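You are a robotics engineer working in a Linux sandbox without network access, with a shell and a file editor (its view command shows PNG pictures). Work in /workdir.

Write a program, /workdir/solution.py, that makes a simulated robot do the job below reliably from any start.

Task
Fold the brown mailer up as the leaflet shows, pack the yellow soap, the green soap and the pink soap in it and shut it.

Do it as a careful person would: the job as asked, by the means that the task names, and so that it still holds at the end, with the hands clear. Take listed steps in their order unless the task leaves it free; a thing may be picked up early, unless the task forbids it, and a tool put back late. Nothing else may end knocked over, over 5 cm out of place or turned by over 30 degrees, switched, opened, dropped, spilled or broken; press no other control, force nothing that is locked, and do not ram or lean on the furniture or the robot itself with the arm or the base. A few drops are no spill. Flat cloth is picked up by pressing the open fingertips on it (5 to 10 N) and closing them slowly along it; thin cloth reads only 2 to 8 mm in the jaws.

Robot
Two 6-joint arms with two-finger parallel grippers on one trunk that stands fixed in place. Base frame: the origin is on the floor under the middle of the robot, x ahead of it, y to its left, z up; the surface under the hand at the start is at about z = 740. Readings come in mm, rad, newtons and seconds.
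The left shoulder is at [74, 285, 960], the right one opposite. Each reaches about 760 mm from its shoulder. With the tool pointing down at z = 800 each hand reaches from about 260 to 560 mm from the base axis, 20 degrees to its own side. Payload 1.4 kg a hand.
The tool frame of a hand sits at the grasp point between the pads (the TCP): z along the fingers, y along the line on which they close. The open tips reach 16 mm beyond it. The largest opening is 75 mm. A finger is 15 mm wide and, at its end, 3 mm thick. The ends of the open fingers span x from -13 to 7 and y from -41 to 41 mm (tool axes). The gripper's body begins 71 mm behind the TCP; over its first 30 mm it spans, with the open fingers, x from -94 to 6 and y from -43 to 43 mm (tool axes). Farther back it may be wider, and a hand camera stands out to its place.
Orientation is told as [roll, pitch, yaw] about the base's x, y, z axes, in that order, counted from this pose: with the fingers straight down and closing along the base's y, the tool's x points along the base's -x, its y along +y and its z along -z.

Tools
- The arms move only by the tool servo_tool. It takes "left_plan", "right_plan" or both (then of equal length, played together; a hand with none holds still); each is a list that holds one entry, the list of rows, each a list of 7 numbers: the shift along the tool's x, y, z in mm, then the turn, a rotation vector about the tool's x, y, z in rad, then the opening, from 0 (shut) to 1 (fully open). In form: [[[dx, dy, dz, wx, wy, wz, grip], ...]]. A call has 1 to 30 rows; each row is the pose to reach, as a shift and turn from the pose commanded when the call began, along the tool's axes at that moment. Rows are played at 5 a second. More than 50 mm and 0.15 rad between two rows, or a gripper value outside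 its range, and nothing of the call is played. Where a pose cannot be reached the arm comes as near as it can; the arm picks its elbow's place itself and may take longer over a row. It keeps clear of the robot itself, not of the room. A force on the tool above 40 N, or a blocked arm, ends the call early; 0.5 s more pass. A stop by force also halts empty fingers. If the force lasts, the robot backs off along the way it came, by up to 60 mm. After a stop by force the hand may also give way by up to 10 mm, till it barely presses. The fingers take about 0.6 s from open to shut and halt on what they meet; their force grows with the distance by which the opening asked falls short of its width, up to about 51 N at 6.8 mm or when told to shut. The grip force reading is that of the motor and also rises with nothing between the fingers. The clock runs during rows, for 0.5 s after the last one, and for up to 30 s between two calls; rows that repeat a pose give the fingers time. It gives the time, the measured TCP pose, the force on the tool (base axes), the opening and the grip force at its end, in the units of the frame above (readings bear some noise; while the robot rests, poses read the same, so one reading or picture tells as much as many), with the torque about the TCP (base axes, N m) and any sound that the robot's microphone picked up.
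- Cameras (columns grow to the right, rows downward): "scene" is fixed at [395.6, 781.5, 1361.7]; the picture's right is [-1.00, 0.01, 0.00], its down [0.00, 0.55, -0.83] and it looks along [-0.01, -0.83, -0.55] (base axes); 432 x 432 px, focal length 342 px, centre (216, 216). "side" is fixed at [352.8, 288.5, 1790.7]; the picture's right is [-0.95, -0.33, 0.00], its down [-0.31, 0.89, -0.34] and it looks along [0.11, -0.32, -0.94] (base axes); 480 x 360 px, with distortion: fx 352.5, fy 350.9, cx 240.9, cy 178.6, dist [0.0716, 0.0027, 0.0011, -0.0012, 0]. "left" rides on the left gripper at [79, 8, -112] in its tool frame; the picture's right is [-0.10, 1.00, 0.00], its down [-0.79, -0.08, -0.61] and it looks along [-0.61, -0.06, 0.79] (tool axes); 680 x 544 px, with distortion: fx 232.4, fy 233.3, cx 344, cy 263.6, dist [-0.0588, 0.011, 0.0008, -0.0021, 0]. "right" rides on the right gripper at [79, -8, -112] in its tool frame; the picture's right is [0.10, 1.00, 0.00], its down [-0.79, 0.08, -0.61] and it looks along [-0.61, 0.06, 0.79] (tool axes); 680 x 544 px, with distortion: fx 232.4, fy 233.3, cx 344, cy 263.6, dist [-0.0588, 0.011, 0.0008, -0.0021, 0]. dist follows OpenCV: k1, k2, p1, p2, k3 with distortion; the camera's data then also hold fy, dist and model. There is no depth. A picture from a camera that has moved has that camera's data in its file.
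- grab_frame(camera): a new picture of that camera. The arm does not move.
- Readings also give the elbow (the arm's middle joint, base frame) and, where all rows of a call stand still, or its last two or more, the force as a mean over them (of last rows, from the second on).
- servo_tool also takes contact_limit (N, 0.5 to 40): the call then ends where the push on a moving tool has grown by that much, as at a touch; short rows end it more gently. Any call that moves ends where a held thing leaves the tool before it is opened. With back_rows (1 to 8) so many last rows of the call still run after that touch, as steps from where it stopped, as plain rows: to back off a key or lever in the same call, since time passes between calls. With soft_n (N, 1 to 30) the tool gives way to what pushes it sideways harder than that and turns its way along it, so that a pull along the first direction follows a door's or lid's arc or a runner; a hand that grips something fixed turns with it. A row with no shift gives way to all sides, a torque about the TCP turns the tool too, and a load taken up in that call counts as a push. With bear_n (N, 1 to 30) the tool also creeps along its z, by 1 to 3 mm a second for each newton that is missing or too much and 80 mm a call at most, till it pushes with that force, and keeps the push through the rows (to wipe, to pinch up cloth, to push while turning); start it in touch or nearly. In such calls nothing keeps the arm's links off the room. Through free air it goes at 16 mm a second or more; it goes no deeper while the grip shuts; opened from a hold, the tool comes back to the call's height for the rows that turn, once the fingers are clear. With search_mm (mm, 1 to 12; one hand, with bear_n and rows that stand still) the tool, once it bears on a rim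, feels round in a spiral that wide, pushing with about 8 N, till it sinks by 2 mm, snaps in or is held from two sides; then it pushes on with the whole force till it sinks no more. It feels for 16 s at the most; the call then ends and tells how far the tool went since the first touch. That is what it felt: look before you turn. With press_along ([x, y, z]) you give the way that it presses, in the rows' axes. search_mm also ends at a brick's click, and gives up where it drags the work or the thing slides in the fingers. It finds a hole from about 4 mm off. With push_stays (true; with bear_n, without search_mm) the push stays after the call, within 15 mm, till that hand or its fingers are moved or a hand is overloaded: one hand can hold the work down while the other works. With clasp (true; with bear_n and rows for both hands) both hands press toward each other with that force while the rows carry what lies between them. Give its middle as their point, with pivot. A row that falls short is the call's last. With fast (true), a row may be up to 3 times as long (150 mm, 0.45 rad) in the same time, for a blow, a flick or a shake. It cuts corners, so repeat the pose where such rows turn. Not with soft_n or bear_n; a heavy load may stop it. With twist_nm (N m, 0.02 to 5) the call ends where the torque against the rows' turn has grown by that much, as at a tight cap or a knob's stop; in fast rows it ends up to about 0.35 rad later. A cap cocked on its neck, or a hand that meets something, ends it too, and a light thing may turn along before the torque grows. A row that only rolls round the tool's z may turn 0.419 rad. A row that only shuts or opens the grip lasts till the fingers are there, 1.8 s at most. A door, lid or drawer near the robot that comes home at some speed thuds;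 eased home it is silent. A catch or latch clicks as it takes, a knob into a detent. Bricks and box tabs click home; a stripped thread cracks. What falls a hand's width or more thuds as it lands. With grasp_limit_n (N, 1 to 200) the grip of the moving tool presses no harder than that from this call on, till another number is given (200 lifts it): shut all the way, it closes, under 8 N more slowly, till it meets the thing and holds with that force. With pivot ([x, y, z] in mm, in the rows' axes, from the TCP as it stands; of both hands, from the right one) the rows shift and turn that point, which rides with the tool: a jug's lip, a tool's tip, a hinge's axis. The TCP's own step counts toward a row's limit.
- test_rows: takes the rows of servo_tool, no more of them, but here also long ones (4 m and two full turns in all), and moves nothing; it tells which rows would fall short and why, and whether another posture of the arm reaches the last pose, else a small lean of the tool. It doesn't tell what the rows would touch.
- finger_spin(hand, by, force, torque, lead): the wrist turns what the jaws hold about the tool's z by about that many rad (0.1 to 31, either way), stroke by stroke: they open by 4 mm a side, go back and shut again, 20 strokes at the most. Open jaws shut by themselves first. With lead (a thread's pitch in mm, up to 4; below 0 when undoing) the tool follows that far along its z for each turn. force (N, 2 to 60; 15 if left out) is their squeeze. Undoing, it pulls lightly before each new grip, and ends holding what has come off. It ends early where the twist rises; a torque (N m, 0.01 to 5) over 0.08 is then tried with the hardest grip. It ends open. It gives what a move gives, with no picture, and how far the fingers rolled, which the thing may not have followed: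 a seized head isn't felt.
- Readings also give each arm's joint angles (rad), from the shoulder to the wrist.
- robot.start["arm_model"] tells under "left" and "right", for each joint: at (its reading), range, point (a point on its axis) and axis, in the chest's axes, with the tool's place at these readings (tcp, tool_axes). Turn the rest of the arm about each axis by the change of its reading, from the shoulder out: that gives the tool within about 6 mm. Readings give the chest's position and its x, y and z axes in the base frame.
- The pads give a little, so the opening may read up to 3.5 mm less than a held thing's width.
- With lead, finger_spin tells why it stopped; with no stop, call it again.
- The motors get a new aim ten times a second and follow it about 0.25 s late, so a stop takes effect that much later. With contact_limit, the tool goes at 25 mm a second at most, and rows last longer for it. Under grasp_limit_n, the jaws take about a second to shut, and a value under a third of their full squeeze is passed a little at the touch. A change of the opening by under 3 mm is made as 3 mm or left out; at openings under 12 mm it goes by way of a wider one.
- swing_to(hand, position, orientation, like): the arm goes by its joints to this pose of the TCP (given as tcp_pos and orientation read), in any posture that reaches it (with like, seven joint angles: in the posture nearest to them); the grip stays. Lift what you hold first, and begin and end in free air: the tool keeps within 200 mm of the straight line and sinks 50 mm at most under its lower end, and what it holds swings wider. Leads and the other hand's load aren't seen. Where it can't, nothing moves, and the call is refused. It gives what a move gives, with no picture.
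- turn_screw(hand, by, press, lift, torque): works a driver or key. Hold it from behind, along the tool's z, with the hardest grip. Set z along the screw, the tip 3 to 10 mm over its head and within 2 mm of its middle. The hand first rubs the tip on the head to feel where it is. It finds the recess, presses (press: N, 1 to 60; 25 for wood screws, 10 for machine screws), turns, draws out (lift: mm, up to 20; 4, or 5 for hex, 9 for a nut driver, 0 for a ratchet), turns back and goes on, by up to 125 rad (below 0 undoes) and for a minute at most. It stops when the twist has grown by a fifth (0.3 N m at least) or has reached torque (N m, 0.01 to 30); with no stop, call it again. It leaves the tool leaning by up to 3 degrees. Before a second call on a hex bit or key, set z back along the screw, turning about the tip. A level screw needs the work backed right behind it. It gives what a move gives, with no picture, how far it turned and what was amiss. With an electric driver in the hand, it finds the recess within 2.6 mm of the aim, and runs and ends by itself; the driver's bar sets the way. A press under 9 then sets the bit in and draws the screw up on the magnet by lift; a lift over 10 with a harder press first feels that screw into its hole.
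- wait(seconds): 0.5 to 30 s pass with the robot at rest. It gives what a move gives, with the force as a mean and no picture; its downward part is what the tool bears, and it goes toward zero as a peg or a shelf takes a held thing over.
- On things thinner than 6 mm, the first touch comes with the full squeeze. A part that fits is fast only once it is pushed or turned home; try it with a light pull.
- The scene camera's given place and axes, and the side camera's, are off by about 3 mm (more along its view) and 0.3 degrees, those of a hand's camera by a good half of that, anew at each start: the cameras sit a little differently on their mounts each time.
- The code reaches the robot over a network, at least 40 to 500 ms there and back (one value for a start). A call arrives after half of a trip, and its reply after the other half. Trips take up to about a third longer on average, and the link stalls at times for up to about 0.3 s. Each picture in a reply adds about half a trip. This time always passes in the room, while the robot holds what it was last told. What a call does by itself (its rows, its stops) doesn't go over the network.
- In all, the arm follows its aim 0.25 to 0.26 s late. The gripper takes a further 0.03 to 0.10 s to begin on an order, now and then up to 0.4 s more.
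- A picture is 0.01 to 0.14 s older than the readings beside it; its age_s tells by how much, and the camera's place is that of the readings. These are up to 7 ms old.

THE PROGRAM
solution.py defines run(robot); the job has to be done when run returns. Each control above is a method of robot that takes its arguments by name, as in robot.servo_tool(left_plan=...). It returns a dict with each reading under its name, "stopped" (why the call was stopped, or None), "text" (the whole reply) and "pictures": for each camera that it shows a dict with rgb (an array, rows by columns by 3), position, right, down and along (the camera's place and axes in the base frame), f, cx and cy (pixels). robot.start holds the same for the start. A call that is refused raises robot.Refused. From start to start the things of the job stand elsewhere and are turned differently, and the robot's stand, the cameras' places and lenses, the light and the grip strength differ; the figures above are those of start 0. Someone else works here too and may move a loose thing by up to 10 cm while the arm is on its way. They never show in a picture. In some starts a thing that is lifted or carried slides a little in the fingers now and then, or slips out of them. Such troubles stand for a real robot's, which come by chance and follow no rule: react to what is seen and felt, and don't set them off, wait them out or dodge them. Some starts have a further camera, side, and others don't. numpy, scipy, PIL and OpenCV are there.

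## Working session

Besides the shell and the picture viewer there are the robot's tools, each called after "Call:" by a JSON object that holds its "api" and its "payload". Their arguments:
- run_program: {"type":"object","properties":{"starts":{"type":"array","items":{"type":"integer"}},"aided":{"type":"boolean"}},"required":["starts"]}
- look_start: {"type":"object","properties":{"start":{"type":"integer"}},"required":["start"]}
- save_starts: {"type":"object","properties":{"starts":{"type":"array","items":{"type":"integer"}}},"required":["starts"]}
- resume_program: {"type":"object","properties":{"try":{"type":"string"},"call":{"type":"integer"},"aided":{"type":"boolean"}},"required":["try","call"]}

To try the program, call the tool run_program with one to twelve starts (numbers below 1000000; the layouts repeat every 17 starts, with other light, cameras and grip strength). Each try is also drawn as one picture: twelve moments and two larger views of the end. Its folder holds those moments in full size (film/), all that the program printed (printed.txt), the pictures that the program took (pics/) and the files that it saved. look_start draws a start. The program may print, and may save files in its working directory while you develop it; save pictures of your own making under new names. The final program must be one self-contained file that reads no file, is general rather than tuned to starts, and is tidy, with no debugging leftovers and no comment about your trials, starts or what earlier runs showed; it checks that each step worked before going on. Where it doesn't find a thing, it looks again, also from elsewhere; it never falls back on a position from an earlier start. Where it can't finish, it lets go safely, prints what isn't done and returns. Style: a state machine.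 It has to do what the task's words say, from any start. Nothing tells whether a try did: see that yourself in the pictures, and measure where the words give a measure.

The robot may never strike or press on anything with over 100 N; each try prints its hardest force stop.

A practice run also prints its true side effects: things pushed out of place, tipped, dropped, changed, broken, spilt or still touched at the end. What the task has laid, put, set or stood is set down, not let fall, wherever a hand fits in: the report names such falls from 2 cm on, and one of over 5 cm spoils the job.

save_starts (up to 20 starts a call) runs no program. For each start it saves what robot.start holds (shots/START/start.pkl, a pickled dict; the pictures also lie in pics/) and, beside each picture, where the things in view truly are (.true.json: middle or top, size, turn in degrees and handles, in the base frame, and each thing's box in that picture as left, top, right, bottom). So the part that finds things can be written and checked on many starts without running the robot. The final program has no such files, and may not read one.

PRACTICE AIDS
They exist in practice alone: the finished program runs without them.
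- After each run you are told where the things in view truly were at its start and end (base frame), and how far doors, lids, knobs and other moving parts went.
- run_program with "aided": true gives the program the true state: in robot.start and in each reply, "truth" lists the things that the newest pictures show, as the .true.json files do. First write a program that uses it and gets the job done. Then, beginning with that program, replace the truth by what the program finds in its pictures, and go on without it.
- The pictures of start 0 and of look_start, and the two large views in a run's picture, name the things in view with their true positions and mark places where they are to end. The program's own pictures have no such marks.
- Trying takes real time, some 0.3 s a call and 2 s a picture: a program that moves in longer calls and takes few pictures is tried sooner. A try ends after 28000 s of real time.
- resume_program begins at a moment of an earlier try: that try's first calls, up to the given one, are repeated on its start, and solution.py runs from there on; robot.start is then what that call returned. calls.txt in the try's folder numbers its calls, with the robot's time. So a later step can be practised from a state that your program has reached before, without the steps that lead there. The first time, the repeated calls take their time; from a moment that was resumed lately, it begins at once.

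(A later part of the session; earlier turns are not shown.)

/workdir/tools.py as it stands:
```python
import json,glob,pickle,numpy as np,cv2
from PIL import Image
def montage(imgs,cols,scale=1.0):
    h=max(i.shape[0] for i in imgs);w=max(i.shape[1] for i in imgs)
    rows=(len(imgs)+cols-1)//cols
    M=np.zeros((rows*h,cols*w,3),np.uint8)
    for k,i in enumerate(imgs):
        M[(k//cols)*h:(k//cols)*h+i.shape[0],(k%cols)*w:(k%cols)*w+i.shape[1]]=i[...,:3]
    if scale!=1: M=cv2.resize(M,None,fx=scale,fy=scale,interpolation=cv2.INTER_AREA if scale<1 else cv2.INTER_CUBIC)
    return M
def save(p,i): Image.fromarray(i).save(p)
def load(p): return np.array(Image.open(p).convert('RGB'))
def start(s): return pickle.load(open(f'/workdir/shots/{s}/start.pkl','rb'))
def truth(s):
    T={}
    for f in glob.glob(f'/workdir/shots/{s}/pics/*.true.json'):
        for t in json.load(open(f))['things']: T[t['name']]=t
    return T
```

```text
truly, at the start (base frame, mm): brown mailer middle [351.0, 33.0, 741.0], turned -31.0 degrees; yellow soap middle [360.0, 331.0, 748.0], turned -57.0 degrees; brown mailer inside top [353.0, 37.0, 743.0], turned -31.0 degrees; green soap middle [288.0, -320.0, 748.0], turned -102.0 degrees; pink soap middle [408.0, -302.0, 748.0], turned -82.0 degrees; brown mailer back wall middle [394.0, 105.0, 741.0], turned to -0.0 degrees (shut 90.0, open 0.0); brown mailer left back ear middle [292.0, 163.0, 741.0], turned to 0.0 degrees (shut 90.0, open 0.0); brown mailer left outer wall middle [240.0, 100.0, 741.0], turned to -0.0 degrees (shut 90.0, open 0.0); brown mailer right front ear middle [411.0, -97.0, 741.0], turned to -0.0 degrees (shut 90.0, open 0.0); brown mailer left wall top middle [210.0, 117.0, 741.0], turned to -0.0 degrees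 (shut 90.0, open 0.0); brown mailer front wall middle [309.0, -38.0, 741.0], turned to 0.0 degrees (shut 90.0, open 0.0); brown mailer left front ear middle [209.0, 23.0, 741.0], turned to -0.0 degrees (shut 90.0, open 0.0); brown mailer left lid wing middle [341.0, 231.0, 741.0], turned to 0.0 degrees (shut 90.0, open 0.0); brown mailer lid middle [435.0, 175.0, 741.0], turned to -0.0 degrees (shut 90.0, open 0.0); brown mailer left inner wall middle [180.0, 135.0, 741.0], turned to -0.0 degrees (shut 90.0, open 0.0); brown mailer right outer wall middle [463.0, -33.0, 741.0], turned to -0.0 degrees (shut 90.0, open 0.0)
truly, at the end (base frame, mm): brown mailer middle [383.0, 3.0, 741.0], turned -88.0 degrees; brown mailer inside top [387.0, 3.0, 743.0], turned -88.0 degrees; brown mailer left wall top middle [379.0, 98.0, 805.0], turned to 82.4 degrees (shut 90.0, open 0.0); brown mailer right wall top middle [387.0, -92.0, 805.0], turned to 81.1 degrees (shut 90.0, open 0.0); brown mailer left lid wing middle [381.0, 91.0, 779.0], turned to 89.1 degrees (shut 90.0, open 0.0); brown mailer left outer wall middle [379.0, 102.0, 773.0], turned to 89.6 degrees (shut 90.0, open 0.0); brown mailer left inner wall middle [379.0, 95.0, 775.0], turned to 96.9 degrees (shut 90.0, open 0.0); brown mailer right lid wing middle [388.0, -84.0, 779.0], turned to 89.1 degrees (shut 90.0, open 0.0); brown mailer right outer wall middle [387.0, -95.0, 773.0], turned to 89.6 degrees (shut 90.0, open 0.0); brown mailer right inner wall middle [387.0, -88.0, 775.0], turned to 98.2 degrees (shut 90.0, open 0.0); brown mailer lid middle [383.0, 3.0, 802.0], turned to 91.5 degrees (shut 90.0, open 0.0); brown mailer front wall middle [331.0, 1.0, 773.0], turned to 89.2 degrees (shut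 90.0, open 0.0); brown mailer tuck flap middle [334.0, 1.0, 772.0], turned to 88.1 degrees (shut 90.0, open 0.0); brown mailer back wall middle [434.0, 5.0, 773.0], turned to 91.2 degrees (shut 90.0, open 0.0); mailer leaflet middle [734.0, -65.0, 873.0], turned -99.0 degrees
truly, parts that move: brown mailer back wall turns from 90 (shut) to 0 (open) degrees: -0 at the start, -0 to 92.7 on the way, 91.2 at the end; brown mailer left back ear turns from 90 (shut) to 0 (open) degrees: 0 at the start, 0 to 158.4 on the way, 89.5 at the end; brown mailer left outer wall turns from 90 (shut) to 0 (open) degrees: -0 at the start, -0 to 90.5 on the way, 89.6 at the end; brown mailer right front ear turns from 90 (shut) to 0 (open) degrees: -0 at the start, -22.5 to 156.5 on the way, 89.5 at the end; brown mailer left wall top turns from 90 (shut) to 0 (open) degrees: -0 at the start, -0 to 82.4 on the way, 82.4 at the end; brown mailer front wall turns from 90 (shut) to 0 (open) degrees: 0 at the start, 0 to 144.6 on the way, 89.2 at the end; brown mailer left front ear turns from 90 (shut) to 0 (open) degrees: -0 at the start, -22.5 to 160.5 on the way, 89.5 at the end; brown mailer left lid wing turns from 90 (shut) to 0 (open) degrees: 0 at the start, -1.9 to 118 on the way, 89.1 at the end
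The mailer is folded, packed and shut.

start 1074: the program ran to its end; ended at 816 s after 431 calls; force stops 0; side effects: none; picture: runs/135_start1074/film.png
truly, at the start (base frame, mm): brown mailer middle [288.0, -18.0, 741.0], turned -116.0 degrees; yellow soap middle [309.0, 285.0, 748.0], turned -110.0 degrees; brown mailer inside top [292.0, -20.0, 743.0], turned -116.0 degrees; green soap middle [285.0, -373.0, 748.0], turned -63.0 degrees; pink soap middle [374.0, -386.0, 748.0], turned -96.0 degrees; brown mailer front wall middle [214.0, 18.0, 741.0], turned to 0.0 degrees (shut 90.0, open 0.0); brown mailer left front ear middle [265.0, 123.0, 741.0], turned to -0.0 degrees (shut 90.0, open 0.0); brown mailer left outer wall middle [344.0, 99.0, 741.0], turned to -0.0 degrees (shut 90.0, open 0.0); brown mailer back wall middle [363.0, -54.0, 741.0], turned to -0.0 degrees (shut 90.0, open 0.0); brown mailer left wall top middle [359.0, 131.0, 741.0], turned to -0.0 degrees (shut 90.0, open 0.0); brown mailer left back ear middle [413.0, 53.0, 741.0], turned to 0.0 degrees (shut 90.0, open 0.0); brown mailer right front ear middle [164.0, -89.0, 741.0], turned to -0.0 degrees (shut 90.0, open 0.0); brown mailer left inner wall middle [374.0, 161.0, 741.0], turned to -0.0 degrees (shut 90.0, open 0.0); brown mailer right outer wall middle [232.0, -135.0, 741.0], turned to -0.0 degrees (shut 90.0, open 0.0); brown mailer right inner wall middle [202.0, -197.0, 741.0], turned to -0.0 degrees (shut 90.0, open 0.0); brown mailer right back ear middle [311.0, -159.0, 741.0], turned to 0.0 degrees (shut 90.0, open 0.0)
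truly, at the end (base frame, mm): brown mailer middle [373.0, -35.0, 741.0], turned -86.0 degrees; yellow soap middle [386.0, 22.0, 751.0], turned -86.0 degrees; brown mailer inside top [377.0, -35.0, 743.0], turned -86.0 degrees; green soap middle [394.0, -90.0, 751.0], turned -85.0 degrees; pink soap middle [391.0, -35.0, 751.0], turned -86.0 degrees; brown mailer left wall top middle [366.0, 60.0, 805.0], turned to 79.4 degrees (shut 90.0, open 0.0); brown mailer right wall top middle [380.0, -130.0, 805.0], turned to 80.0 degrees (shut 90.0, open 0.0); brown mailer left lid wing middle [368.0, 52.0, 779.0], turned to 89.1 degrees (shut 90.0, open 0.0); brown mailer left outer wall middle [365.0, 63.0, 773.0], turned to 89.7 degrees (shut 90.0, open 0.0); brown mailer left inner wall middle [366.0, 56.0, 775.0], turned to 99.9 degrees (shut 90.0, open 0.0); brown mailer right lid wing middle [381.0, -122.0, 779.0], turned to 89.1 degrees (shut 90.0, open 0.0); brown mailer right outer wall middle [381.0, -133.0, 773.0], turned to 89.6 degrees (shut 90.0, open 0.0); brown mailer right inner wall middle [380.0, -126.0, 775.0], turned to 99.2 degrees (shut 90.0, open 0.0); brown mailer lid middle [373.0, -35.0, 802.0], turned to 91.5 degrees (shut 90.0, open 0.0); brown mailer front wall middle [321.0, -39.0, 773.0], turned to 89.2 degrees (shut 90.0, open 0.0); brown mailer tuck flap middle [324.0, -39.0, 772.0], turned to 88.1 degrees (shut 90.0, open 0.0)
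truly, parts that move: brown mailer front wall turns from 90 (shut) to 0 (open) degrees: 0 at the start, 0 to 148.4 on the way, 89.2 at the end; brown mailer left front ear turns from 90 (shut) to 0 (open) degrees: -0 at the start, -33.7 to 154.5 on the way, 89.5 at the end; brown mailer left outer wall turns from 90 (shut) to 0 (open) degrees: -0 at the start, -0 to 90.4 on the way, 89.7 at the end; brown mailer back wall turns from 90 (shut) to 0 (open) degrees: -0 at the start, -0 to 92.7 on the way, 91.2 at the end; brown mailer left wall top turns from 90 (shut) to 0 (open) degrees: -0 at the start, -0 to 80.8 on the way, 79.4 at the end; brown mailer left back ear turns from 90 (shut) to 0 (open) degrees: 0 at the start, 0 to 158.5 on the way, 89.5 at the end; brown mailer right front ear turns from 90 (shut) to 0 (open) degrees: -0 at the start, -33.7 to 159.4 on the way, 89.5 at the end; brown mailer left inner wall turns from 90 (shut) to 0 (open) degrees: -0 at the start, -0 to 109.4 on the way, 99.9 at the end
The mailer is folded, packed and shut.
```

```bash
cd /workdir; cat dev/verify.py; OMP_NUM_THREADS=1 python3 dev/verify.py 135; md5sum solution.py dev/solution_135.py
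```

```text
"""verify.py RUN: for each try, the box after packing and at the end (crops of the right hand's survey pictures)"""
import sys; sys.path.insert(0,'/workdir')
from tools import *
import os
ims=[]
for d in sorted(glob.glob(f'/workdir/runs/{sys.argv[1]}_*')):
    R=sorted(int(os.path.basename(f)[:-10]) for f in glob.glob(d+'/pics/*_right.png'))
    pairs=[n for n in R if os.path.exists(f'{d}/pics/{n+1:03d}_left.png')]
    for n,c in ((pairs[-10],'right'),(pairs[-1]+1,'left'),):
        i=load(f'{d}/pics/{n:03d}_{c}.png'); i=(i[50:270,270:510] if c=='right' else i[50:270,170:410]).copy(); i=cv2.resize(i,None,fx=1.4,fy=1.4); cv2.putText(i,f"{d.split('start')[1]}:{n}",(4,16),0,.6,(255,255,0),2); ims.append(i)
save('/workdir/tmp/m.png',montage(ims,6 if len(ims)>20 else 4))
e808a884d5362b4ae93a68e938d618ac  solution.py
e808a884d5362b4ae93a68e938d618ac  dev/solution_135.py
```

View /workdir/tmp/m.png

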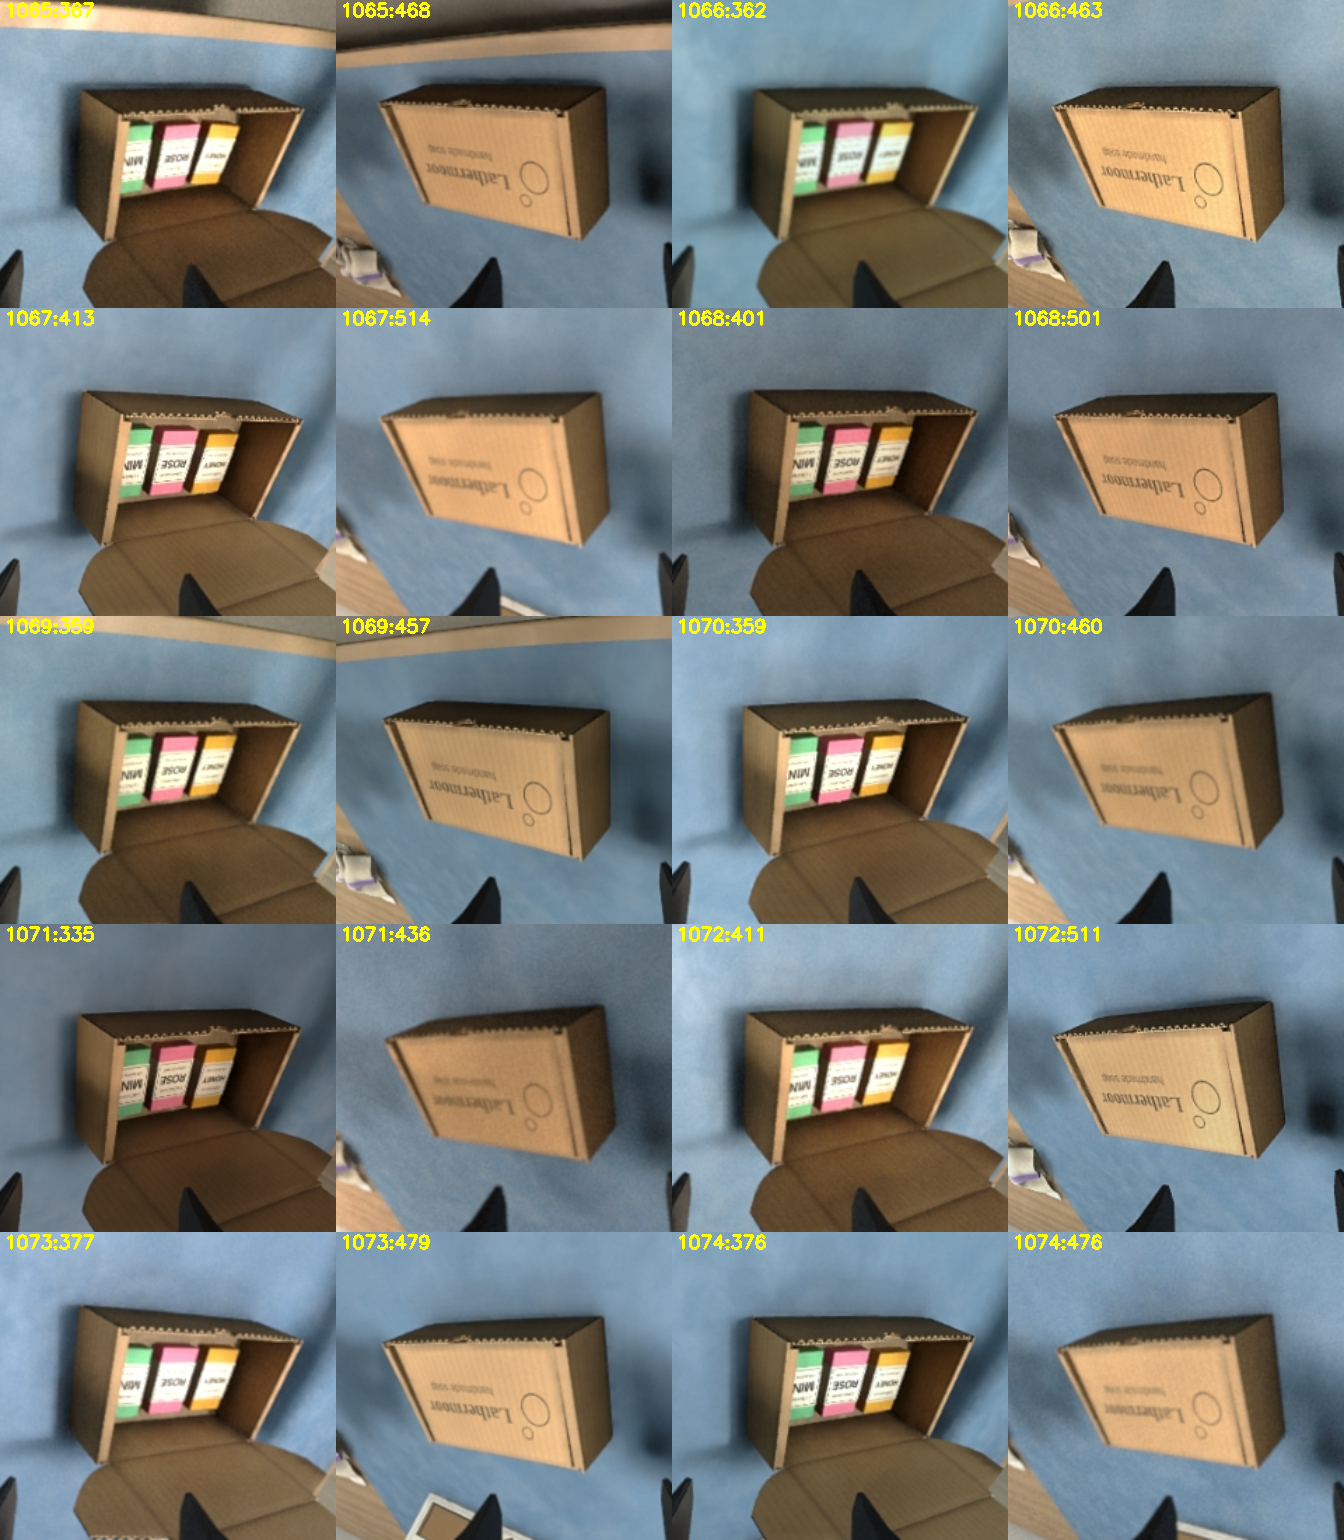

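Call:
{"api": "run_program", "payload": {"starts": [1075,1076,1077,1078,1079,1080,1081,304117,552893,781460]}}

```text
start 1075: the program ran to its end; ended at 781 s after 455 calls; force stops 0; side effects: none; picture: runs/136_start1075/film.png
truly, at the start (base frame, mm): brown mailer middle [277.0, -58.0, 741.0], turned -83.0 degrees; yellow soap middle [287.0, 269.0, 748.0], turned -57.0 degrees; brown mailer inside top [281.0, -58.0, 743.0], turned -83.0 degrees; green soap middle [298.0, -376.0, 748.0], turned -102.0 degrees; pink soap middle [384.0, -331.0, 748.0], turned -85.0 degrees; brown mailer left outer wall middle [262.0, 71.0, 741.0], turned to -0.0 degrees (shut 90.0, open 0.0); brown mailer left wall top middle [258.0, 105.0, 741.0], turned to -0.0 degrees (shut 90.0, open 0.0); brown mailer left back ear middle [344.0, 68.0, 741.0], turned to 0.0 degrees (shut 90.0, open 0.0); brown mailer left front ear middle [182.0, 49.0, 741.0], turned to -0.0 degrees (shut 90.0, open 0.0); brown mailer left inner wall middle [253.0, 139.0, 741.0], turned to -0.0 degrees (shut 90.0, open 0.0); brown mailer back wall middle [360.0, -48.0, 741.0], turned to -0.0 degrees (shut 90.0, open 0.0); brown mailer front wall middle [195.0, -68.0, 741.0], turned to 0.0 degrees (shut 90.0, open 0.0); brown mailer left lid wing middle [427.0, 71.0, 741.0], turned to 0.0 degrees (shut 90.0, open 0.0); brown mailer right inner wall middle [301.0, -256.0, 741.0], turned to -0.0 degrees (shut 90.0, open 0.0); brown mailer lid middle [440.0, -39.0, 741.0], turned to -0.0 degrees (shut 90.0, open 0.0); brown mailer right wall top middle [297.0, -222.0, 741.0], turned to -0.0 degrees (shut 90.0, open 0.0)
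truly, at the end (base frame, mm): brown mailer middle [386.0, -28.0, 741.0], turned -87.0 degrees; yellow soap middle [401.0, 27.0, 751.0], turned -87.0 degrees; brown mailer inside top [390.0, -28.0, 743.0], turned -87.0 degrees; pink soap middle [404.0, -27.0, 751.0], turned -87.0 degrees; brown mailer left wall top middle [381.0, 67.0, 805.0], turned to 79.6 degrees (shut 90.0, open 0.0); brown mailer right wall top middle [391.0, -123.0, 805.0], turned to 81.5 degrees (shut 90.0, open 0.0); brown mailer left lid wing middle [383.0, 60.0, 779.0], turned to 89.1 degrees (shut 90.0, open 0.0); brown mailer left outer wall middle [381.0, 71.0, 773.0], turned to 89.6 degrees (shut 90.0, open 0.0); brown mailer left inner wall middle [382.0, 63.0, 775.0], turned to 99.7 degrees (shut 90.0, open 0.0); brown mailer right outer wall middle [391.0, -126.0, 773.0], turned to 89.6 degrees (shut 90.0, open 0.0); brown mailer right lid wing middle [392.0, -115.0, 779.0], turned to 89.1 degrees (shut 90.0, open 0.0); brown mailer right inner wall middle [391.0, -119.0, 775.0], turned to 97.8 degrees (shut 90.0, open 0.0); brown mailer lid middle [386.0, -28.0, 802.0], turned to 91.5 degrees (shut 90.0, open 0.0); brown mailer front wall middle [334.0, -30.0, 773.0], turned to 89.2 degrees (shut 90.0, open 0.0); brown mailer tuck flap middle [337.0, -30.0, 772.0], turned to 88.1 degrees (shut 90.0, open 0.0); brown mailer back wall middle [437.0, -25.0, 773.0], turned to 91.2 degrees (shut 90.0, open 0.0)
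truly, parts that move: brown mailer left outer wall turns from 90 (shut) to 0 (open) degrees: -0 at the start, -0 to 90.5 on the way, 89.6 at the end; brown mailer left wall top turns from 90 (shut) to 0 (open) degrees: -0 at the start, -0 to 80.9 on the way, 79.6 at the end; brown mailer left back ear turns from 90 (shut) to 0 (open) degrees: 0 at the start, 0 to 156.6 on the way, 89.5 at the end; brown mailer left front ear turns from 90 (shut) to 0 (open) degrees: -0 at the start, -42.8 to 161.9 on the way, 89.5 at the end; brown mailer left inner wall turns from 90 (shut) to 0 (open) degrees: -0 at the start, -0 to 110.7 on the way, 99.7 at the end; brown mailer back wall turns from 90 (shut) to 0 (open) degrees: -0 at the start, -0 to 92.7 on the way, 91.2 at the end; brown mailer front wall turns from 90 (shut) to 0 (open) degrees: 0 at the start, 0 to 150.7 on the way, 89.2 at the end; brown mailer left lid wing turns from 90 (shut) to 0 (open) degrees: 0 at the start, -0.6 to 118 on the way, 89.1 at the end
The mailer is folded, packed and shut.

start 1076: the program ran to its end; ended at 857 s after 456 calls; force stops 0; side effects: none; picture: runs/136_start1076/film.png
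truly, at the start (base frame, mm): brown mailer middle [263.0, -22.0, 741.0], turned -121.0 degrees; yellow soap middle [278.0, 307.0, 748.0], turned -88.0 degrees; brown mailer inside top [267.0, -24.0, 743.0], turned -121.0 degrees; green soap middle [280.0, -385.0, 748.0], turned -86.0 degrees; pink soap middle [427.0, -366.0, 748.0], turned -97.0 degrees; brown mailer front wall middle [192.0, 21.0, 741.0], turned to 0.0 degrees (shut 90.0, open 0.0); brown mailer left outer wall middle [330.0, 90.0, 741.0], turned to -0.0 degrees (shut 90.0, open 0.0); brown mailer left front ear middle [254.0, 121.0, 741.0], turned to -0.0 degrees (shut 90.0, open 0.0); brown mailer back wall middle [335.0, -64.0, 741.0], turned to -0.0 degrees (shut 90.0, open 0.0); brown mailer left back ear middle [394.0, 38.0, 741.0], turned to 0.0 degrees (shut 90.0, open 0.0); brown mailer left wall top middle [348.0, 120.0, 741.0], turned to -0.0 degrees (shut 90.0, open 0.0); brown mailer left inner wall middle [365.0, 149.0, 741.0], turned to -0.0 degrees (shut 90.0, open 0.0); brown mailer right outer wall middle [197.0, -133.0, 741.0], turned to -0.0 degrees (shut 90.0, open 0.0); brown mailer right front ear middle [133.0, -81.0, 741.0], turned to -0.0 degrees (shut 90.0, open 0.0); brown mailer lid middle [405.0, -106.0, 741.0], turned to -0.0 degrees (shut 90.0, open 0.0); brown mailer right back ear middle [273.0, -164.0, 741.0], turned to 0.0 degrees (shut 90.0, open 0.0)
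truly, at the end (base frame, mm): brown mailer middle [372.0, -28.0, 741.0], turned -88.0 degrees; yellow soap middle [387.0, 27.0, 751.0], turned -88.0 degrees; brown mailer inside top [376.0, -27.0, 743.0], turned -88.0 degrees; green soap middle [391.0, -84.0, 751.0], turned -88.0 degrees; pink soap middle [389.0, -28.0, 751.0], turned -88.0 degrees; brown mailer left wall top middle [368.0, 68.0, 805.0], turned to 79.5 degrees (shut 90.0, open 0.0); brown mailer right wall top middle [375.0, -123.0, 805.0], turned to 80.2 degrees (shut 90.0, open 0.0); brown mailer left lid wing middle [370.0, 60.0, 779.0], turned to 89.1 degrees (shut 90.0, open 0.0); brown mailer left outer wall middle [368.0, 71.0, 773.0], turned to 89.7 degrees (shut 90.0, open 0.0); brown mailer left inner wall middle [368.0, 64.0, 775.0], turned to 99.7 degrees (shut 90.0, open 0.0); brown mailer right lid wing middle [377.0, -115.0, 779.0], turned to 89.1 degrees (shut 90.0, open 0.0); brown mailer right outer wall middle [375.0, -126.0, 773.0], turned to 89.6 degrees (shut 90.0, open 0.0); brown mailer right inner wall middle [375.0, -119.0, 775.0], turned to 99.0 degrees (shut 90.0, open 0.0); brown mailer lid middle [372.0, -28.0, 802.0], turned to 91.5 degrees (shut 90.0, open 0.0); brown mailer front wall middle [320.0, -29.0, 773.0], turned to 89.2 degrees (shut 90.0, open 0.0); brown mailer tuck flap middle [323.0, -29.0, 772.0], turned to 88.1 degrees (shut 90.0, open 0.0)
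truly, parts that move: brown mailer front wall turns from 90 (shut) to 0 (open) degrees: 0 at the start, 0 to 147.6 on the way, 89.2 at the end; brown mailer left outer wall turns from 90 (shut) to 0 (open) degrees: -0 at the start, -0 to 90.5 on the way, 89.7 at the end; brown mailer left front ear turns from 90 (shut) to 0 (open) degrees: -0 at the start, -29.9 to 158.4 on the way, 89.5 at the end; brown mailer back wall turns from 90 (shut) to 0 (open) degrees: -0 at the start, -0 to 92.7 on the way, 91.2 at the end; brown mailer left back ear turns from 90 (shut) to 0 (open) degrees: 0 at the start, 0 to 158.7 on the way, 89.5 at the end; brown mailer left wall top turns from 90 (shut) to 0 (open) degrees: -0 at the start, -0.1 to 80.6 on the way, 79.5 at the end; brown mailer left inner wall turns from 90 (shut) to 0 (open) degrees: -0 at the start, -0 to 109.7 on the way, 99.7 at the end; brown mailer right outer wall turns from 90 (shut) to 0 (open) degrees: -0 at the start, -0 to 90.5 on the way, 89.6 at the end
The mailer is folded, packed and shut.

start 1077: the program ran to its end; ended at 821 s after 429 calls; force stops 0; side effects: none; picture: runs/136_start1077/film.png
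truly, at the start (base frame, mm): brown mailer middle [323.0, 9.0, 741.0], turned -113.0 degrees; yellow soap middle [280.0, 376.0, 748.0], turned -111.0 degrees; brown mailer inside top [326.0, 8.0, 743.0], turned -113.0 degrees; green soap middle [330.0, -333.0, 748.0], turned -97.0 degrees; pink soap middle [418.0, -302.0, 748.0], turned -96.0 degrees; brown mailer front wall middle [246.0, 41.0, 741.0], turned to 0.0 degrees (shut 90.0, open 0.0); brown mailer left front ear middle [293.0, 149.0, 741.0], turned to -0.0 degrees (shut 90.0, open 0.0); brown mailer left outer wall middle [373.0, 129.0, 741.0], turned to -0.0 degrees (shut 90.0, open 0.0); brown mailer right inner wall middle [247.0, -174.0, 741.0], turned to -0.0 degrees (shut 90.0, open 0.0); brown mailer right wall top middle [260.0, -143.0, 741.0], turned to -0.0 degrees (shut 90.0, open 0.0); brown mailer right front ear middle [202.0, -68.0, 741.0], turned to -0.0 degrees (shut 90.0, open 0.0); brown mailer left wall top middle [386.0, 162.0, 741.0], turned to -0.0 degrees (shut 90.0, open 0.0); brown mailer back wall middle [400.0, -23.0, 741.0], turned to -0.0 degrees (shut 90.0, open 0.0); brown mailer right outer wall middle [273.0, -111.0, 741.0], turned to -0.0 degrees (shut 90.0, open 0.0); brown mailer right back ear middle [353.0, -131.0, 741.0], turned to 0.0 degrees (shut 90.0, open 0.0); brown mailer left back ear middle [443.0, 87.0, 741.0], turned to 0.0 degrees (shut 90.0, open 0.0)
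truly, at the end (base frame, mm): brown mailer middle [378.0, 10.0, 741.0], turned -89.0 degrees; yellow soap middle [395.0, 63.0, 751.0], turned -89.0 degrees; brown mailer inside top [382.0, 10.0, 743.0], turned -89.0 degrees; green soap middle [397.0, -48.0, 751.0], turned -88.0 degrees; brown mailer left wall top middle [376.0, 105.0, 805.0], turned to 81.6 degrees (shut 90.0, open 0.0); brown mailer right wall top middle [380.0, -85.0, 805.0], turned to 80.6 degrees (shut 90.0, open 0.0); brown mailer left lid wing middle [378.0, 97.0, 779.0], turned to 89.1 degrees (shut 90.0, open 0.0); brown mailer left outer wall middle [376.0, 108.0, 773.0], turned to 89.6 degrees (shut 90.0, open 0.0); brown mailer left inner wall middle [376.0, 101.0, 775.0], turned to 97.7 degrees (shut 90.0, open 0.0); brown mailer right lid wing middle [381.0, -78.0, 779.0], turned to 89.1 degrees (shut 90.0, open 0.0); brown mailer right outer wall middle [380.0, -89.0, 773.0], turned to 89.6 degrees (shut 90.0, open 0.0); brown mailer right inner wall middle [380.0, -82.0, 775.0], turned to 98.7 degrees (shut 90.0, open 0.0); brown mailer lid middle [378.0, 10.0, 802.0], turned to 91.5 degrees (shut 90.0, open 0.0); brown mailer front wall middle [326.0, 9.0, 773.0], turned to 89.2 degrees (shut 90.0, open 0.0); brown mailer tuck flap middle [329.0, 9.0, 772.0], turned to 88.1 degrees (shut 90.0, open 0.0); brown mailer back wall middle [429.0, 11.0, 773.0], turned to 91.2 degrees (shut 90.0, open 0.0)
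truly, parts that move: brown mailer front wall turns from 90 (shut) to 0 (open) degrees: 0 at the start, 0 to 150.5 on the way, 89.2 at the end; brown mailer left front ear turns from 90 (shut) to 0 (open) degrees: -0 at the start, -42 to 160 on the way, 89.5 at the end; brown mailer left outer wall turns from 90 (shut) to 0 (open) degrees: -0 at the start, -0 to 90.4 on the way, 89.6 at the end; brown mailer right inner wall turns from 90 (shut) to 0 (open) degrees: -0 at the start, -0 to 109.6 on the way, 98.7 at the end; brown mailer right wall top turns from 90 (shut) to 0 (open) degrees: -0 at the start, -0 to 84.3 on the way, 80.6 at the end; brown mailer right front ear turns from 90 (shut) to 0 (open) degrees: -0 at the start, -42 to 156 on the way, 89.5 at the end; brown mailer left wall top turns from 90 (shut) to 0 (open) degrees: -0 at the start, -0 to 82 on the way, 81.6 at the end; brown mailer back wall turns from 90 (shut) to 0 (open) degrees: -0 at the start, -0 to 92.8 on the way, 91.2 at the end
The mailer is folded, packed and shut.

start 1078: the program ran to its end; ended at 728 s after 427 calls; force stops 0; side effects: none; picture: runs/136_start1078/film.png
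truly, at the start (base frame, mm): brown mailer middle [463.0, 63.0, 741.0], turned -137.0 degrees; yellow soap middle [442.0, 397.0, 748.0], turned -126.0 degrees; brown mailer inside top [466.0, 60.0, 743.0], turned -137.0 degrees; green soap middle [432.0, -247.0, 748.0], turned -78.0 degrees; pink soap middle [572.0, -284.0, 748.0], turned -69.0 degrees; brown mailer right front ear middle [322.0, 42.0, 741.0], turned to -0.0 degrees (shut 90.0, open 0.0); brown mailer front wall middle [407.0, 123.0, 741.0], turned to 0.0 degrees (shut 90.0, open 0.0); brown mailer left front ear middle [493.0, 203.0, 741.0], turned to -0.0 degrees (shut 90.0, open 0.0); brown mailer right outer wall middle [368.0, -26.0, 741.0], turned to -0.0 degrees (shut 90.0, open 0.0); brown mailer right wall top middle [343.0, -50.0, 741.0], turned to -0.0 degrees (shut 90.0, open 0.0); brown mailer right inner wall middle [318.0, -73.0, 741.0], turned to -0.0 degrees (shut 90.0, open 0.0); face cloth middle [661.0, -507.0, 760.0], its own corners [[680.0, -434.0, 745.0], [605.0, -496.0, 743.0], [639.0, -651.0, 743.0], [757.0, -446.0, 745.0]], 35% lying open; brown mailer left outer wall middle [558.0, 152.0, 741.0], turned to -0.0 degrees (shut 90.0, open 0.0); brown mailer left wall top middle [583.0, 176.0, 741.0], turned to -0.0 degrees (shut 90.0, open 0.0); brown mailer right back ear middle [433.0, -77.0, 741.0], turned to 0.0 degrees (shut 90.0, open 0.0); brown mailer back wall middle [520.0, 2.0, 741.0], turned to -0.0 degrees (shut 90.0, open 0.0)
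truly, at the end (base frame, mm): brown mailer middle [380.0, 10.0, 741.0], turned -91.0 degrees; yellow soap middle [398.0, 63.0, 751.0], turned -92.0 degrees; brown mailer inside top [384.0, 9.0, 743.0], turned -91.0 degrees; green soap middle [396.0, -46.0, 751.0], turned -91.0 degrees; pink soap middle [397.0, 7.0, 751.0], turned -91.0 degrees; brown mailer left wall top middle [382.0, 105.0, 805.0], turned to 81.1 degrees (shut 90.0, open 0.0); brown mailer right wall top middle [378.0, -86.0, 805.0], turned to 79.7 degrees (shut 90.0, open 0.0); brown mailer left outer wall middle [382.0, 108.0, 773.0], turned to 89.6 degrees (shut 90.0, open 0.0); brown mailer left lid wing middle [383.0, 97.0, 779.0], turned to 89.1 degrees (shut 90.0, open 0.0); brown mailer right lid wing middle [380.0, -78.0, 779.0], turned to 89.1 degrees (shut 90.0, open 0.0); brown mailer right outer wall middle [378.0, -89.0, 773.0], turned to 89.6 degrees (shut 90.0, open 0.0); brown mailer left front ear middle [353.0, 105.0, 772.0], turned to 89.5 degrees (shut 90.0, open 0.0); brown mailer left inner wall middle [382.0, 101.0, 775.0], turned to 98.1 degrees (shut 90.0, open 0.0); brown mailer right front ear middle [349.0, -85.0, 772.0], turned to 89.5 degrees (shut 90.0, open 0.0); brown mailer right inner wall middle [378.0, -82.0, 775.0], turned to 99.5 degrees (shut 90.0, open 0.0); brown mailer right back ear middle [406.0, -86.0, 771.0], turned to 89.5 degrees (shut 90.0, open 0.0)
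truly, parts that move: brown mailer right front ear turns from 90 (shut) to 0 (open) degrees: -0 at the start, -27.9 to 163.2 on the way, 89.5 at the end; brown mailer front wall turns from 90 (shut) to 0 (open) degrees: 0 at the start, 0 to 147 on the way, 89.2 at the end; brown mailer left front ear turns from 90 (shut) to 0 (open) degrees: -0 at the start, -27.9 to 158.9 on the way, 89.5 at the end; brown mailer right outer wall turns from 90 (shut) to 0 (open) degrees: -0 at the start, -0 to 90.7 on the way, 89.6 at the end; brown mailer right wall top turns from 90 (shut) to 0 (open) degrees: -0 at the start, -0 to 81.4 on the way, 79.7 at the end; brown mailer right inner wall turns from 90 (shut) to 0 (open) degrees: -0 at the start, -0 to 110.9 on the way, 99.5 at the end; brown mailer left outer wall turns from 90 (shut) to 0 (open) degrees: -0 at the start, -0.1 to 90.4 on the way, 89.6 at the end; brown mailer left wall top turns from 90 (shut) to 0 (open) degrees: -0 at the start, -0 to 81.6 on the way, 81.1 at the end
The mailer is folded, packed and shut.

start 1079: the program ran to its end; ended at 796 s after 428 calls; force stops 0; side effects: none; picture: runs/136_start1079/film.png
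truly, at the start (base frame, mm): brown mailer middle [333.0, 6.0, 741.0], turned -102.0 degrees; yellow soap middle [281.0, 279.0, 748.0], turned -118.0 degrees; brown mailer inside top [337.0, 5.0, 743.0], turned -102.0 degrees; green soap middle [352.0, -381.0, 748.0], turned -89.0 degrees; pink soap middle [444.0, -380.0, 748.0], turned -90.0 degrees; brown mailer right inner wall middle [292.0, -189.0, 741.0], turned to -0.0 degrees (shut 90.0, open 0.0); brown mailer right wall top middle [299.0, -155.0, 741.0], turned to -0.0 degrees (shut 90.0, open 0.0); brown mailer right outer wall middle [306.0, -121.0, 741.0], turned to -0.0 degrees (shut 90.0, open 0.0); brown mailer right back ear middle [388.0, -126.0, 741.0], turned to 0.0 degrees (shut 90.0, open 0.0); brown mailer front wall middle [253.0, 23.0, 741.0], turned to 0.0 degrees (shut 90.0, open 0.0); brown mailer right lid wing middle [471.0, -137.0, 741.0], turned to 0.0 degrees (shut 90.0, open 0.0); brown mailer left front ear middle [278.0, 138.0, 741.0], turned to -0.0 degrees (shut 90.0, open 0.0); brown mailer right front ear middle [229.0, -92.0, 741.0], turned to -0.0 degrees (shut 90.0, open 0.0); brown mailer left outer wall middle [361.0, 133.0, 741.0], turned to -0.0 degrees (shut 90.0, open 0.0); brown mailer back wall middle [415.0, -12.0, 741.0], turned to -0.0 degrees (shut 90.0, open 0.0); brown mailer left wall top middle [368.0, 167.0, 741.0], turned to -0.0 degrees (shut 90.0, open 0.0)
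truly, at the end (base frame, mm): brown mailer middle [379.0, -25.0, 741.0], turned -86.0 degrees; yellow soap middle [393.0, 31.0, 751.0], turned -86.0 degrees; brown mailer inside top [383.0, -25.0, 743.0], turned -86.0 degrees; green soap middle [400.0, -79.0, 751.0], turned -86.0 degrees; brown mailer left wall top middle [373.0, 70.0, 805.0], turned to 80.8 degrees (shut 90.0, open 0.0); brown mailer right wall top middle [385.0, -120.0, 805.0], turned to 81.3 degrees (shut 90.0, open 0.0); brown mailer left lid wing middle [375.0, 62.0, 779.0], turned to 89.1 degrees (shut 90.0, open 0.0); brown mailer left outer wall middle [372.0, 73.0, 773.0], turned to 89.6 degrees (shut 90.0, open 0.0); brown mailer left inner wall middle [373.0, 66.0, 775.0], turned to 98.4 degrees (shut 90.0, open 0.0); brown mailer right lid wing middle [386.0, -112.0, 779.0], turned to 89.1 degrees (shut 90.0, open 0.0); brown mailer right outer wall middle [385.0, -123.0, 773.0], turned to 89.6 degrees (shut 90.0, open 0.0); brown mailer right inner wall middle [385.0, -116.0, 775.0], turned to 97.9 degrees (shut 90.0, open 0.0); brown mailer lid middle [379.0, -25.0, 802.0], turned to 91.5 degrees (shut 90.0, open 0.0); brown mailer front wall middle [327.0, -29.0, 773.0], turned to 89.2 degrees (shut 90.0, open 0.0); brown mailer tuck flap middle [330.0, -28.0, 772.0], turned to 88.1 degrees (shut 90.0, open 0.0); brown mailer back wall middle [430.0, -22.0, 773.0], turned to 91.2 degrees (shut 90.0, open 0.0)
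truly, parts that move: brown mailer right inner wall turns from 90 (shut) to 0 (open) degrees: -0 at the start, -0 to 110.9 on the way, 97.9 at the end; brown mailer right wall top turns from 90 (shut) to 0 (open) degrees: -0 at the start, -0 to 81.8 on the way, 81.3 at the end; brown mailer right outer wall turns from 90 (shut) to 0 (open) degrees: -0 at the start, -0 to 90.4 on the way, 89.6 at the end; brown mailer right back ear turns from 90 (shut) to 0 (open) degrees: 0 at the start, 0 to 157.8 on the way, 89.5 at the end; brown mailer front wall turns from 90 (shut) to 0 (open) degrees: 0 at the start, 0 to 149.8 on the way, 89.2 at the end; brown mailer right lid wing turns from 90 (shut) to 0 (open) degrees: 0 at the start, 0 to 120.6 on the way, 89.1 at the end; brown mailer left front ear turns from 90 (shut) to 0 (open) degrees: -0 at the start, -39.2 to 157.2 on the way, 89.5 at the end; brown mailer right front ear turns from 90 (shut) to 0 (open) degrees: -0 at the start, -39.2 to 159.3 on the way, 89.5 at the end
The mailer is folded, packed and shut.

start 1080: the program ran to its end; ended at 714 s after 414 calls; force stops 0; side effects: none; picture: runs/136_start1080/film.png
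truly, at the start (base frame, mm): brown mailer middle [350.0, 106.0, 741.0], turned -87.0 degrees; yellow soap middle [371.0, 388.0, 748.0], turned -77.0 degrees; brown mailer inside top [354.0, 106.0, 743.0], turned -87.0 degrees; green soap middle [365.0, -268.0, 748.0], turned -56.0 degrees; pink soap middle [486.0, -237.0, 748.0], turned -101.0 degrees; brown mailer right inner wall middle [361.0, -92.0, 741.0], turned to -0.0 degrees (shut 90.0, open 0.0); brown mailer right wall top middle [359.0, -59.0, 741.0], turned to -0.0 degrees (shut 90.0, open 0.0); brown mailer right outer wall middle [357.0, -24.0, 741.0], turned to -0.0 degrees (shut 90.0, open 0.0); brown mailer right front ear middle [275.0, -16.0, 741.0], turned to -0.0 degrees (shut 90.0, open 0.0); brown mailer right back ear middle [438.0, -7.0, 741.0], turned to 0.0 degrees (shut 90.0, open 0.0); brown mailer front wall middle [268.0, 101.0, 741.0], turned to 0.0 degrees (shut 90.0, open 0.0); brown mailer left front ear middle [262.0, 219.0, 741.0], turned to -0.0 degrees (shut 90.0, open 0.0); brown mailer left outer wall middle [343.0, 236.0, 741.0], turned to -0.0 degrees (shut 90.0, open 0.0); brown mailer left wall top middle [341.0, 271.0, 741.0], turned to -0.0 degrees (shut 90.0, open 0.0); brown mailer back wall middle [433.0, 111.0, 741.0], turned to -0.0 degrees (shut 90.0, open 0.0); brown mailer left back ear middle [425.0, 228.0, 741.0], turned to 0.0 degrees (shut 90.0, open 0.0)
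truly, at the end (base frame, mm): brown mailer middle [382.0, 19.0, 741.0], turned -89.0 degrees; yellow soap middle [398.0, 73.0, 751.0], turned -89.0 degrees; brown mailer inside top [386.0, 19.0, 743.0], turned -89.0 degrees; green soap middle [400.0, -36.0, 751.0], turned -89.0 degrees; pink soap middle [399.0, 21.0, 751.0], turned -89.0 degrees; brown mailer left wall top middle [379.0, 114.0, 805.0], turned to 80.6 degrees (shut 90.0, open 0.0); brown mailer right wall top middle [384.0, -77.0, 805.0], turned to 81.4 degrees (shut 90.0, open 0.0); brown mailer left lid wing middle [381.0, 106.0, 779.0], turned to 89.1 degrees (shut 90.0, open 0.0); brown mailer left outer wall middle [379.0, 117.0, 773.0], turned to 89.6 degrees (shut 90.0, open 0.0); brown mailer left inner wall middle [380.0, 110.0, 775.0], turned to 98.7 degrees (shut 90.0, open 0.0); brown mailer left front ear middle [350.0, 113.0, 772.0], turned to 89.5 degrees (shut 90.0, open 0.0); brown mailer right lid wing middle [385.0, -69.0, 779.0], turned to 89.1 degrees (shut 90.0, open 0.0); brown mailer right outer wall middle [384.0, -80.0, 773.0], turned to 89.6 degrees (shut 90.0, open 0.0); brown mailer right front ear middle [354.0, -77.0, 772.0], turned to 89.5 degrees (shut 90.0, open 0.0); brown mailer right inner wall middle [384.0, -73.0, 775.0], turned to 97.9 degrees (shut 90.0, open 0.0); brown mailer left back ear middle [408.0, 114.0, 771.0], turned to 89.5 degrees (shut 90.0, open 0.0)
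truly, parts that move: brown mailer right inner wall turns from 90 (shut) to 0 (open) degrees: -0 at the start, -0 to 110 on the way, 97.9 at the end; brown mailer right wall top turns from 90 (shut) to 0 (open) degrees: -0 at the start, -0 to 82.6 on the way, 81.4 at the end; brown mailer right outer wall turns from 90 (shut) to 0 (open) degrees: -0 at the start, -0 to 90.5 on the way, 89.6 at the end; brown mailer right front ear turns from 90 (shut) to 0 (open) degrees: -0 at the start, -38.8 to 157.9 on the way, 89.5 at the end; brown mailer right back ear turns from 90 (shut) to 0 (open) degrees: 0 at the start, 0 to 159 on the way, 89.5 at the end; brown mailer front wall turns from 90 (shut) to 0 (open) degrees: 0 at the start, 0 to 149.7 on the way, 89.2 at the end; brown mailer left front ear turns from 90 (shut) to 0 (open) degrees: -0 at the start, -38.8 to 162.6 on the way, 89.5 at the end; brown mailer left outer wall turns from 90 (shut) to 0 (open) degrees: -0 at the start, -0 to 90.4 on the way, 89.6 at the end
The mailer is folded, packed and shut.

start 1081: the program ran to its end; ended at 797 s after 414 calls; force stops 0; side effects: none; picture: runs/136_start1081/film.png
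truly, at the start (base frame, mm): brown mailer middle [354.0, 63.0, 741.0], turned -87.0 degrees; yellow soap middle [370.0, 353.0, 748.0], turned -60.0 degrees; brown mailer inside top [358.0, 64.0, 743.0], turned -87.0 degrees; green soap middle [343.0, -305.0, 748.0], turned -105.0 degrees; pink soap middle [484.0, -317.0, 748.0], turned -124.0 degrees; brown mailer right wall top middle [363.0, -101.0, 741.0], turned to -0.0 degrees (shut 90.0, open 0.0); brown mailer right inner wall middle [365.0, -135.0, 741.0], turned to -0.0 degrees (shut 90.0, open 0.0); brown mailer front wall middle [271.0, 59.0, 741.0], turned to 0.0 degrees (shut 90.0, open 0.0); brown mailer right outer wall middle [361.0, -66.0, 741.0], turned to -0.0 degrees (shut 90.0, open 0.0); brown mailer right front ear middle [279.0, -58.0, 741.0], turned to -0.0 degrees (shut 90.0, open 0.0); brown mailer left front ear middle [266.0, 176.0, 741.0], turned to -0.0 degrees (shut 90.0, open 0.0); brown mailer left outer wall middle [347.0, 193.0, 741.0], turned to -0.0 degrees (shut 90.0, open 0.0); brown mailer left wall top middle [345.0, 228.0, 741.0], turned to -0.0 degrees (shut 90.0, open 0.0); brown mailer back wall middle [437.0, 68.0, 741.0], turned to -0.0 degrees (shut 90.0, open 0.0); brown mailer left back ear middle [429.0, 185.0, 741.0], turned to 0.0 degrees (shut 90.0, open 0.0); brown mailer right back ear middle [442.0, -50.0, 741.0], turned to 0.0 degrees (shut 90.0, open 0.0)
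truly, at the end (base frame, mm): brown mailer middle [386.0, 10.0, 741.0], turned -86.0 degrees; yellow soap middle [400.0, 68.0, 751.0], turned -86.0 degrees; brown mailer inside top [390.0, 11.0, 743.0], turned -86.0 degrees; green soap middle [407.0, -47.0, 751.0], turned -85.0 degrees; brown mailer left wall top middle [380.0, 105.0, 805.0], turned to 79.9 degrees (shut 90.0, open 0.0); brown mailer right wall top middle [393.0, -85.0, 805.0], turned to 81.1 degrees (shut 90.0, open 0.0); brown mailer left lid wing middle [382.0, 98.0, 779.0], turned to 89.1 degrees (shut 90.0, open 0.0); brown mailer left outer wall middle [379.0, 109.0, 773.0], turned to 89.6 degrees (shut 90.0, open 0.0); brown mailer left inner wall middle [380.0, 102.0, 775.0], turned to 99.3 degrees (shut 90.0, open 0.0); brown mailer left front ear middle [350.0, 103.0, 772.0], turned to 89.5 degrees (shut 90.0, open 0.0); brown mailer right front ear middle [364.0, -87.0, 772.0], turned to 89.5 degrees (shut 90.0, open 0.0); brown mailer right lid wing middle [394.0, -77.0, 779.0], turned to 89.1 degrees (shut 90.0, open 0.0); brown mailer right outer wall middle [393.0, -88.0, 773.0], turned to 89.6 degrees (shut 90.0, open 0.0); brown mailer right inner wall middle [393.0, -81.0, 775.0], turned to 98.2 degrees (shut 90.0, open 0.0); brown mailer left back ear middle [408.0, 107.0, 771.0], turned to 89.5 degrees (shut 90.0, open 0.0); brown mailer right back ear middle [421.0, -83.0, 771.0], turned to 89.5 degrees (shut 90.0, open 0.0)
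truly, parts that move: brown mailer right wall top turns from 90 (shut) to 0 (open) degrees: -0 at the start, -0.1 to 82.7 on the way, 81.1 at the end; brown mailer right inner wall turns from 90 (shut) to 0 (open) degrees: -0 at the start, -0 to 110.1 on the way, 98.2 at the end; brown mailer front wall turns from 90 (shut) to 0 (open) degrees: 0 at the start, 0 to 147.4 on the way, 89.2 at the end; brown mailer right outer wall turns from 90 (shut) to 0 (open) degrees: -0 at the start, -0 to 90.5 on the way, 89.6 at the end; brown mailer right front ear turns from 90 (shut) to 0 (open) degrees: -0 at the start, -29.2 to 157.1 on the way, 89.5 at the end; brown mailer left front ear turns from 90 (shut) to 0 (open) degrees: -0 at the start, -29.2 to 160.5 on the way, 89.5 at the end; brown mailer left outer wall turns from 90 (shut) to 0 (open) degrees: -0 at the start, -0 to 90.4 on the way, 89.6 at the end; brown mailer left wall top turns from 90 (shut) to 0 (open) degrees: -0 at the start, -0 to 80.3 on the way, 79.9 at the end
The mailer is folded, packed and shut.

start 304117: the program ran to its end; ended at 986 s after 459 calls; force stops 0; side effects: none; picture: runs/136_start304117/film.png
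truly, at the start (base frame, mm): brown mailer middle [277.0, -58.0, 741.0], turned -83.0 degrees; yellow soap middle [287.0, 268.0, 748.0], turned -57.0 degrees; brown mailer inside top [281.0, -58.0, 743.0], turned -83.0 degrees; green soap middle [298.0, -377.0, 748.0], turned -102.0 degrees; pink soap middle [384.0, -331.0, 748.0], turned -85.0 degrees; brown mailer right inner wall middle [301.0, -256.0, 741.0], turned to -0.0 degrees (shut 90.0, open 0.0); brown mailer right wall top middle [297.0, -222.0, 741.0], turned to -0.0 degrees (shut 90.0, open 0.0); brown mailer left outer wall middle [262.0, 71.0, 741.0], turned to -0.0 degrees (shut 90.0, open 0.0); brown mailer left back ear middle [344.0, 68.0, 741.0], turned to 0.0 degrees (shut 90.0, open 0.0); brown mailer right outer wall middle [293.0, -187.0, 741.0], turned to -0.0 degrees (shut 90.0, open 0.0); brown mailer left front ear middle [182.0, 49.0, 741.0], turned to -0.0 degrees (shut 90.0, open 0.0); brown mailer back wall middle [360.0, -49.0, 741.0], turned to -0.0 degrees (shut 90.0, open 0.0); brown mailer left wall top middle [258.0, 105.0, 741.0], turned to -0.0 degrees (shut 90.0, open 0.0); brown mailer front wall middle [195.0, -68.0, 741.0], turned to 0.0 degrees (shut 90.0, open 0.0); brown mailer right front ear middle [210.0, -185.0, 741.0], turned to -0.0 degrees (shut 90.0, open 0.0); brown mailer left inner wall middle [254.0, 139.0, 741.0], turned to -0.0 degrees (shut 90.0, open 0.0)
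truly, at the end (base frame, mm): brown mailer middle [380.0, -30.0, 741.0], turned -86.0 degrees; yellow soap middle [394.0, 24.0, 751.0], turned -86.0 degrees; brown mailer inside top [384.0, -29.0, 743.0], turned -86.0 degrees; pink soap middle [397.0, -29.0, 751.0], turned -86.0 degrees; brown mailer left wall top middle [374.0, 65.0, 805.0], turned to 80.3 degrees (shut 90.0, open 0.0); brown mailer right wall top middle [386.0, -125.0, 805.0], turned to 82.2 degrees (shut 90.0, open 0.0); brown mailer left lid wing middle [376.0, 58.0, 779.0], turned to 89.1 degrees (shut 90.0, open 0.0); brown mailer left outer wall middle [374.0, 69.0, 773.0], turned to 89.6 degrees (shut 90.0, open 0.0); brown mailer left inner wall middle [374.0, 62.0, 775.0], turned to 99.0 degrees (shut 90.0, open 0.0); brown mailer right lid wing middle [387.0, -117.0, 779.0], turned to 89.1 degrees (shut 90.0, open 0.0); brown mailer right outer wall middle [386.0, -128.0, 773.0], turned to 89.6 degrees (shut 90.0, open 0.0); brown mailer right inner wall middle [386.0, -121.0, 775.0], turned to 97.1 degrees (shut 90.0, open 0.0); brown mailer lid middle [380.0, -30.0, 802.0], turned to 91.5 degrees (shut 90.0, open 0.0); brown mailer front wall middle [328.0, -33.0, 773.0], turned to 89.2 degrees (shut 90.0, open 0.0); brown mailer tuck flap middle [331.0, -33.0, 772.0], turned to 88.1 degrees (shut 90.0, open 0.0); brown mailer back wall middle [430.0, -26.0, 773.0], turned to 91.2 degrees (shut 90.0, open 0.0)
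truly, parts that move: brown mailer right inner wall turns from 90 (shut) to 0 (open) degrees: -0 at the start, -0 to 110.1 on the way, 97.1 at the end; brown mailer right wall top turns from 90 (shut) to 0 (open) degrees: -0 at the start, -0 to 82.2 on the way, 82.2 at the end; brown mailer left outer wall turns from 90 (shut) to 0 (open) degrees: -0 at the start, -0 to 90.5 on the way, 89.6 at the end; brown mailer left back ear turns from 90 (shut) to 0 (open) degrees: 0 at the start, 0 to 157.9 on the way, 89.5 at the end; brown mailer right outer wall turns from 90 (shut) to 0 (open) degrees: -0 at the start, -0 to 90.5 on the way, 89.6 at the end; brown mailer left front ear turns from 90 (shut) to 0 (open) degrees: -0 at the start, -25.5 to 157 on the way, 89.5 at the end; brown mailer back wall turns from 90 (shut) to 0 (open) degrees: -0 at the start, -0 to 91.2 on the way, 91.2 at the end; brown mailer left wall top turns from 90 (shut) to 0 (open) degrees: -0 at the start, -0 to 81.1 on the way, 80.3 at the end
The mailer is folded, packed and shut.

start 552893: the program ran to its end; ended at 686 s after 434 calls; force stops 0; side effects: none; picture: runs/136_start552893/film.png
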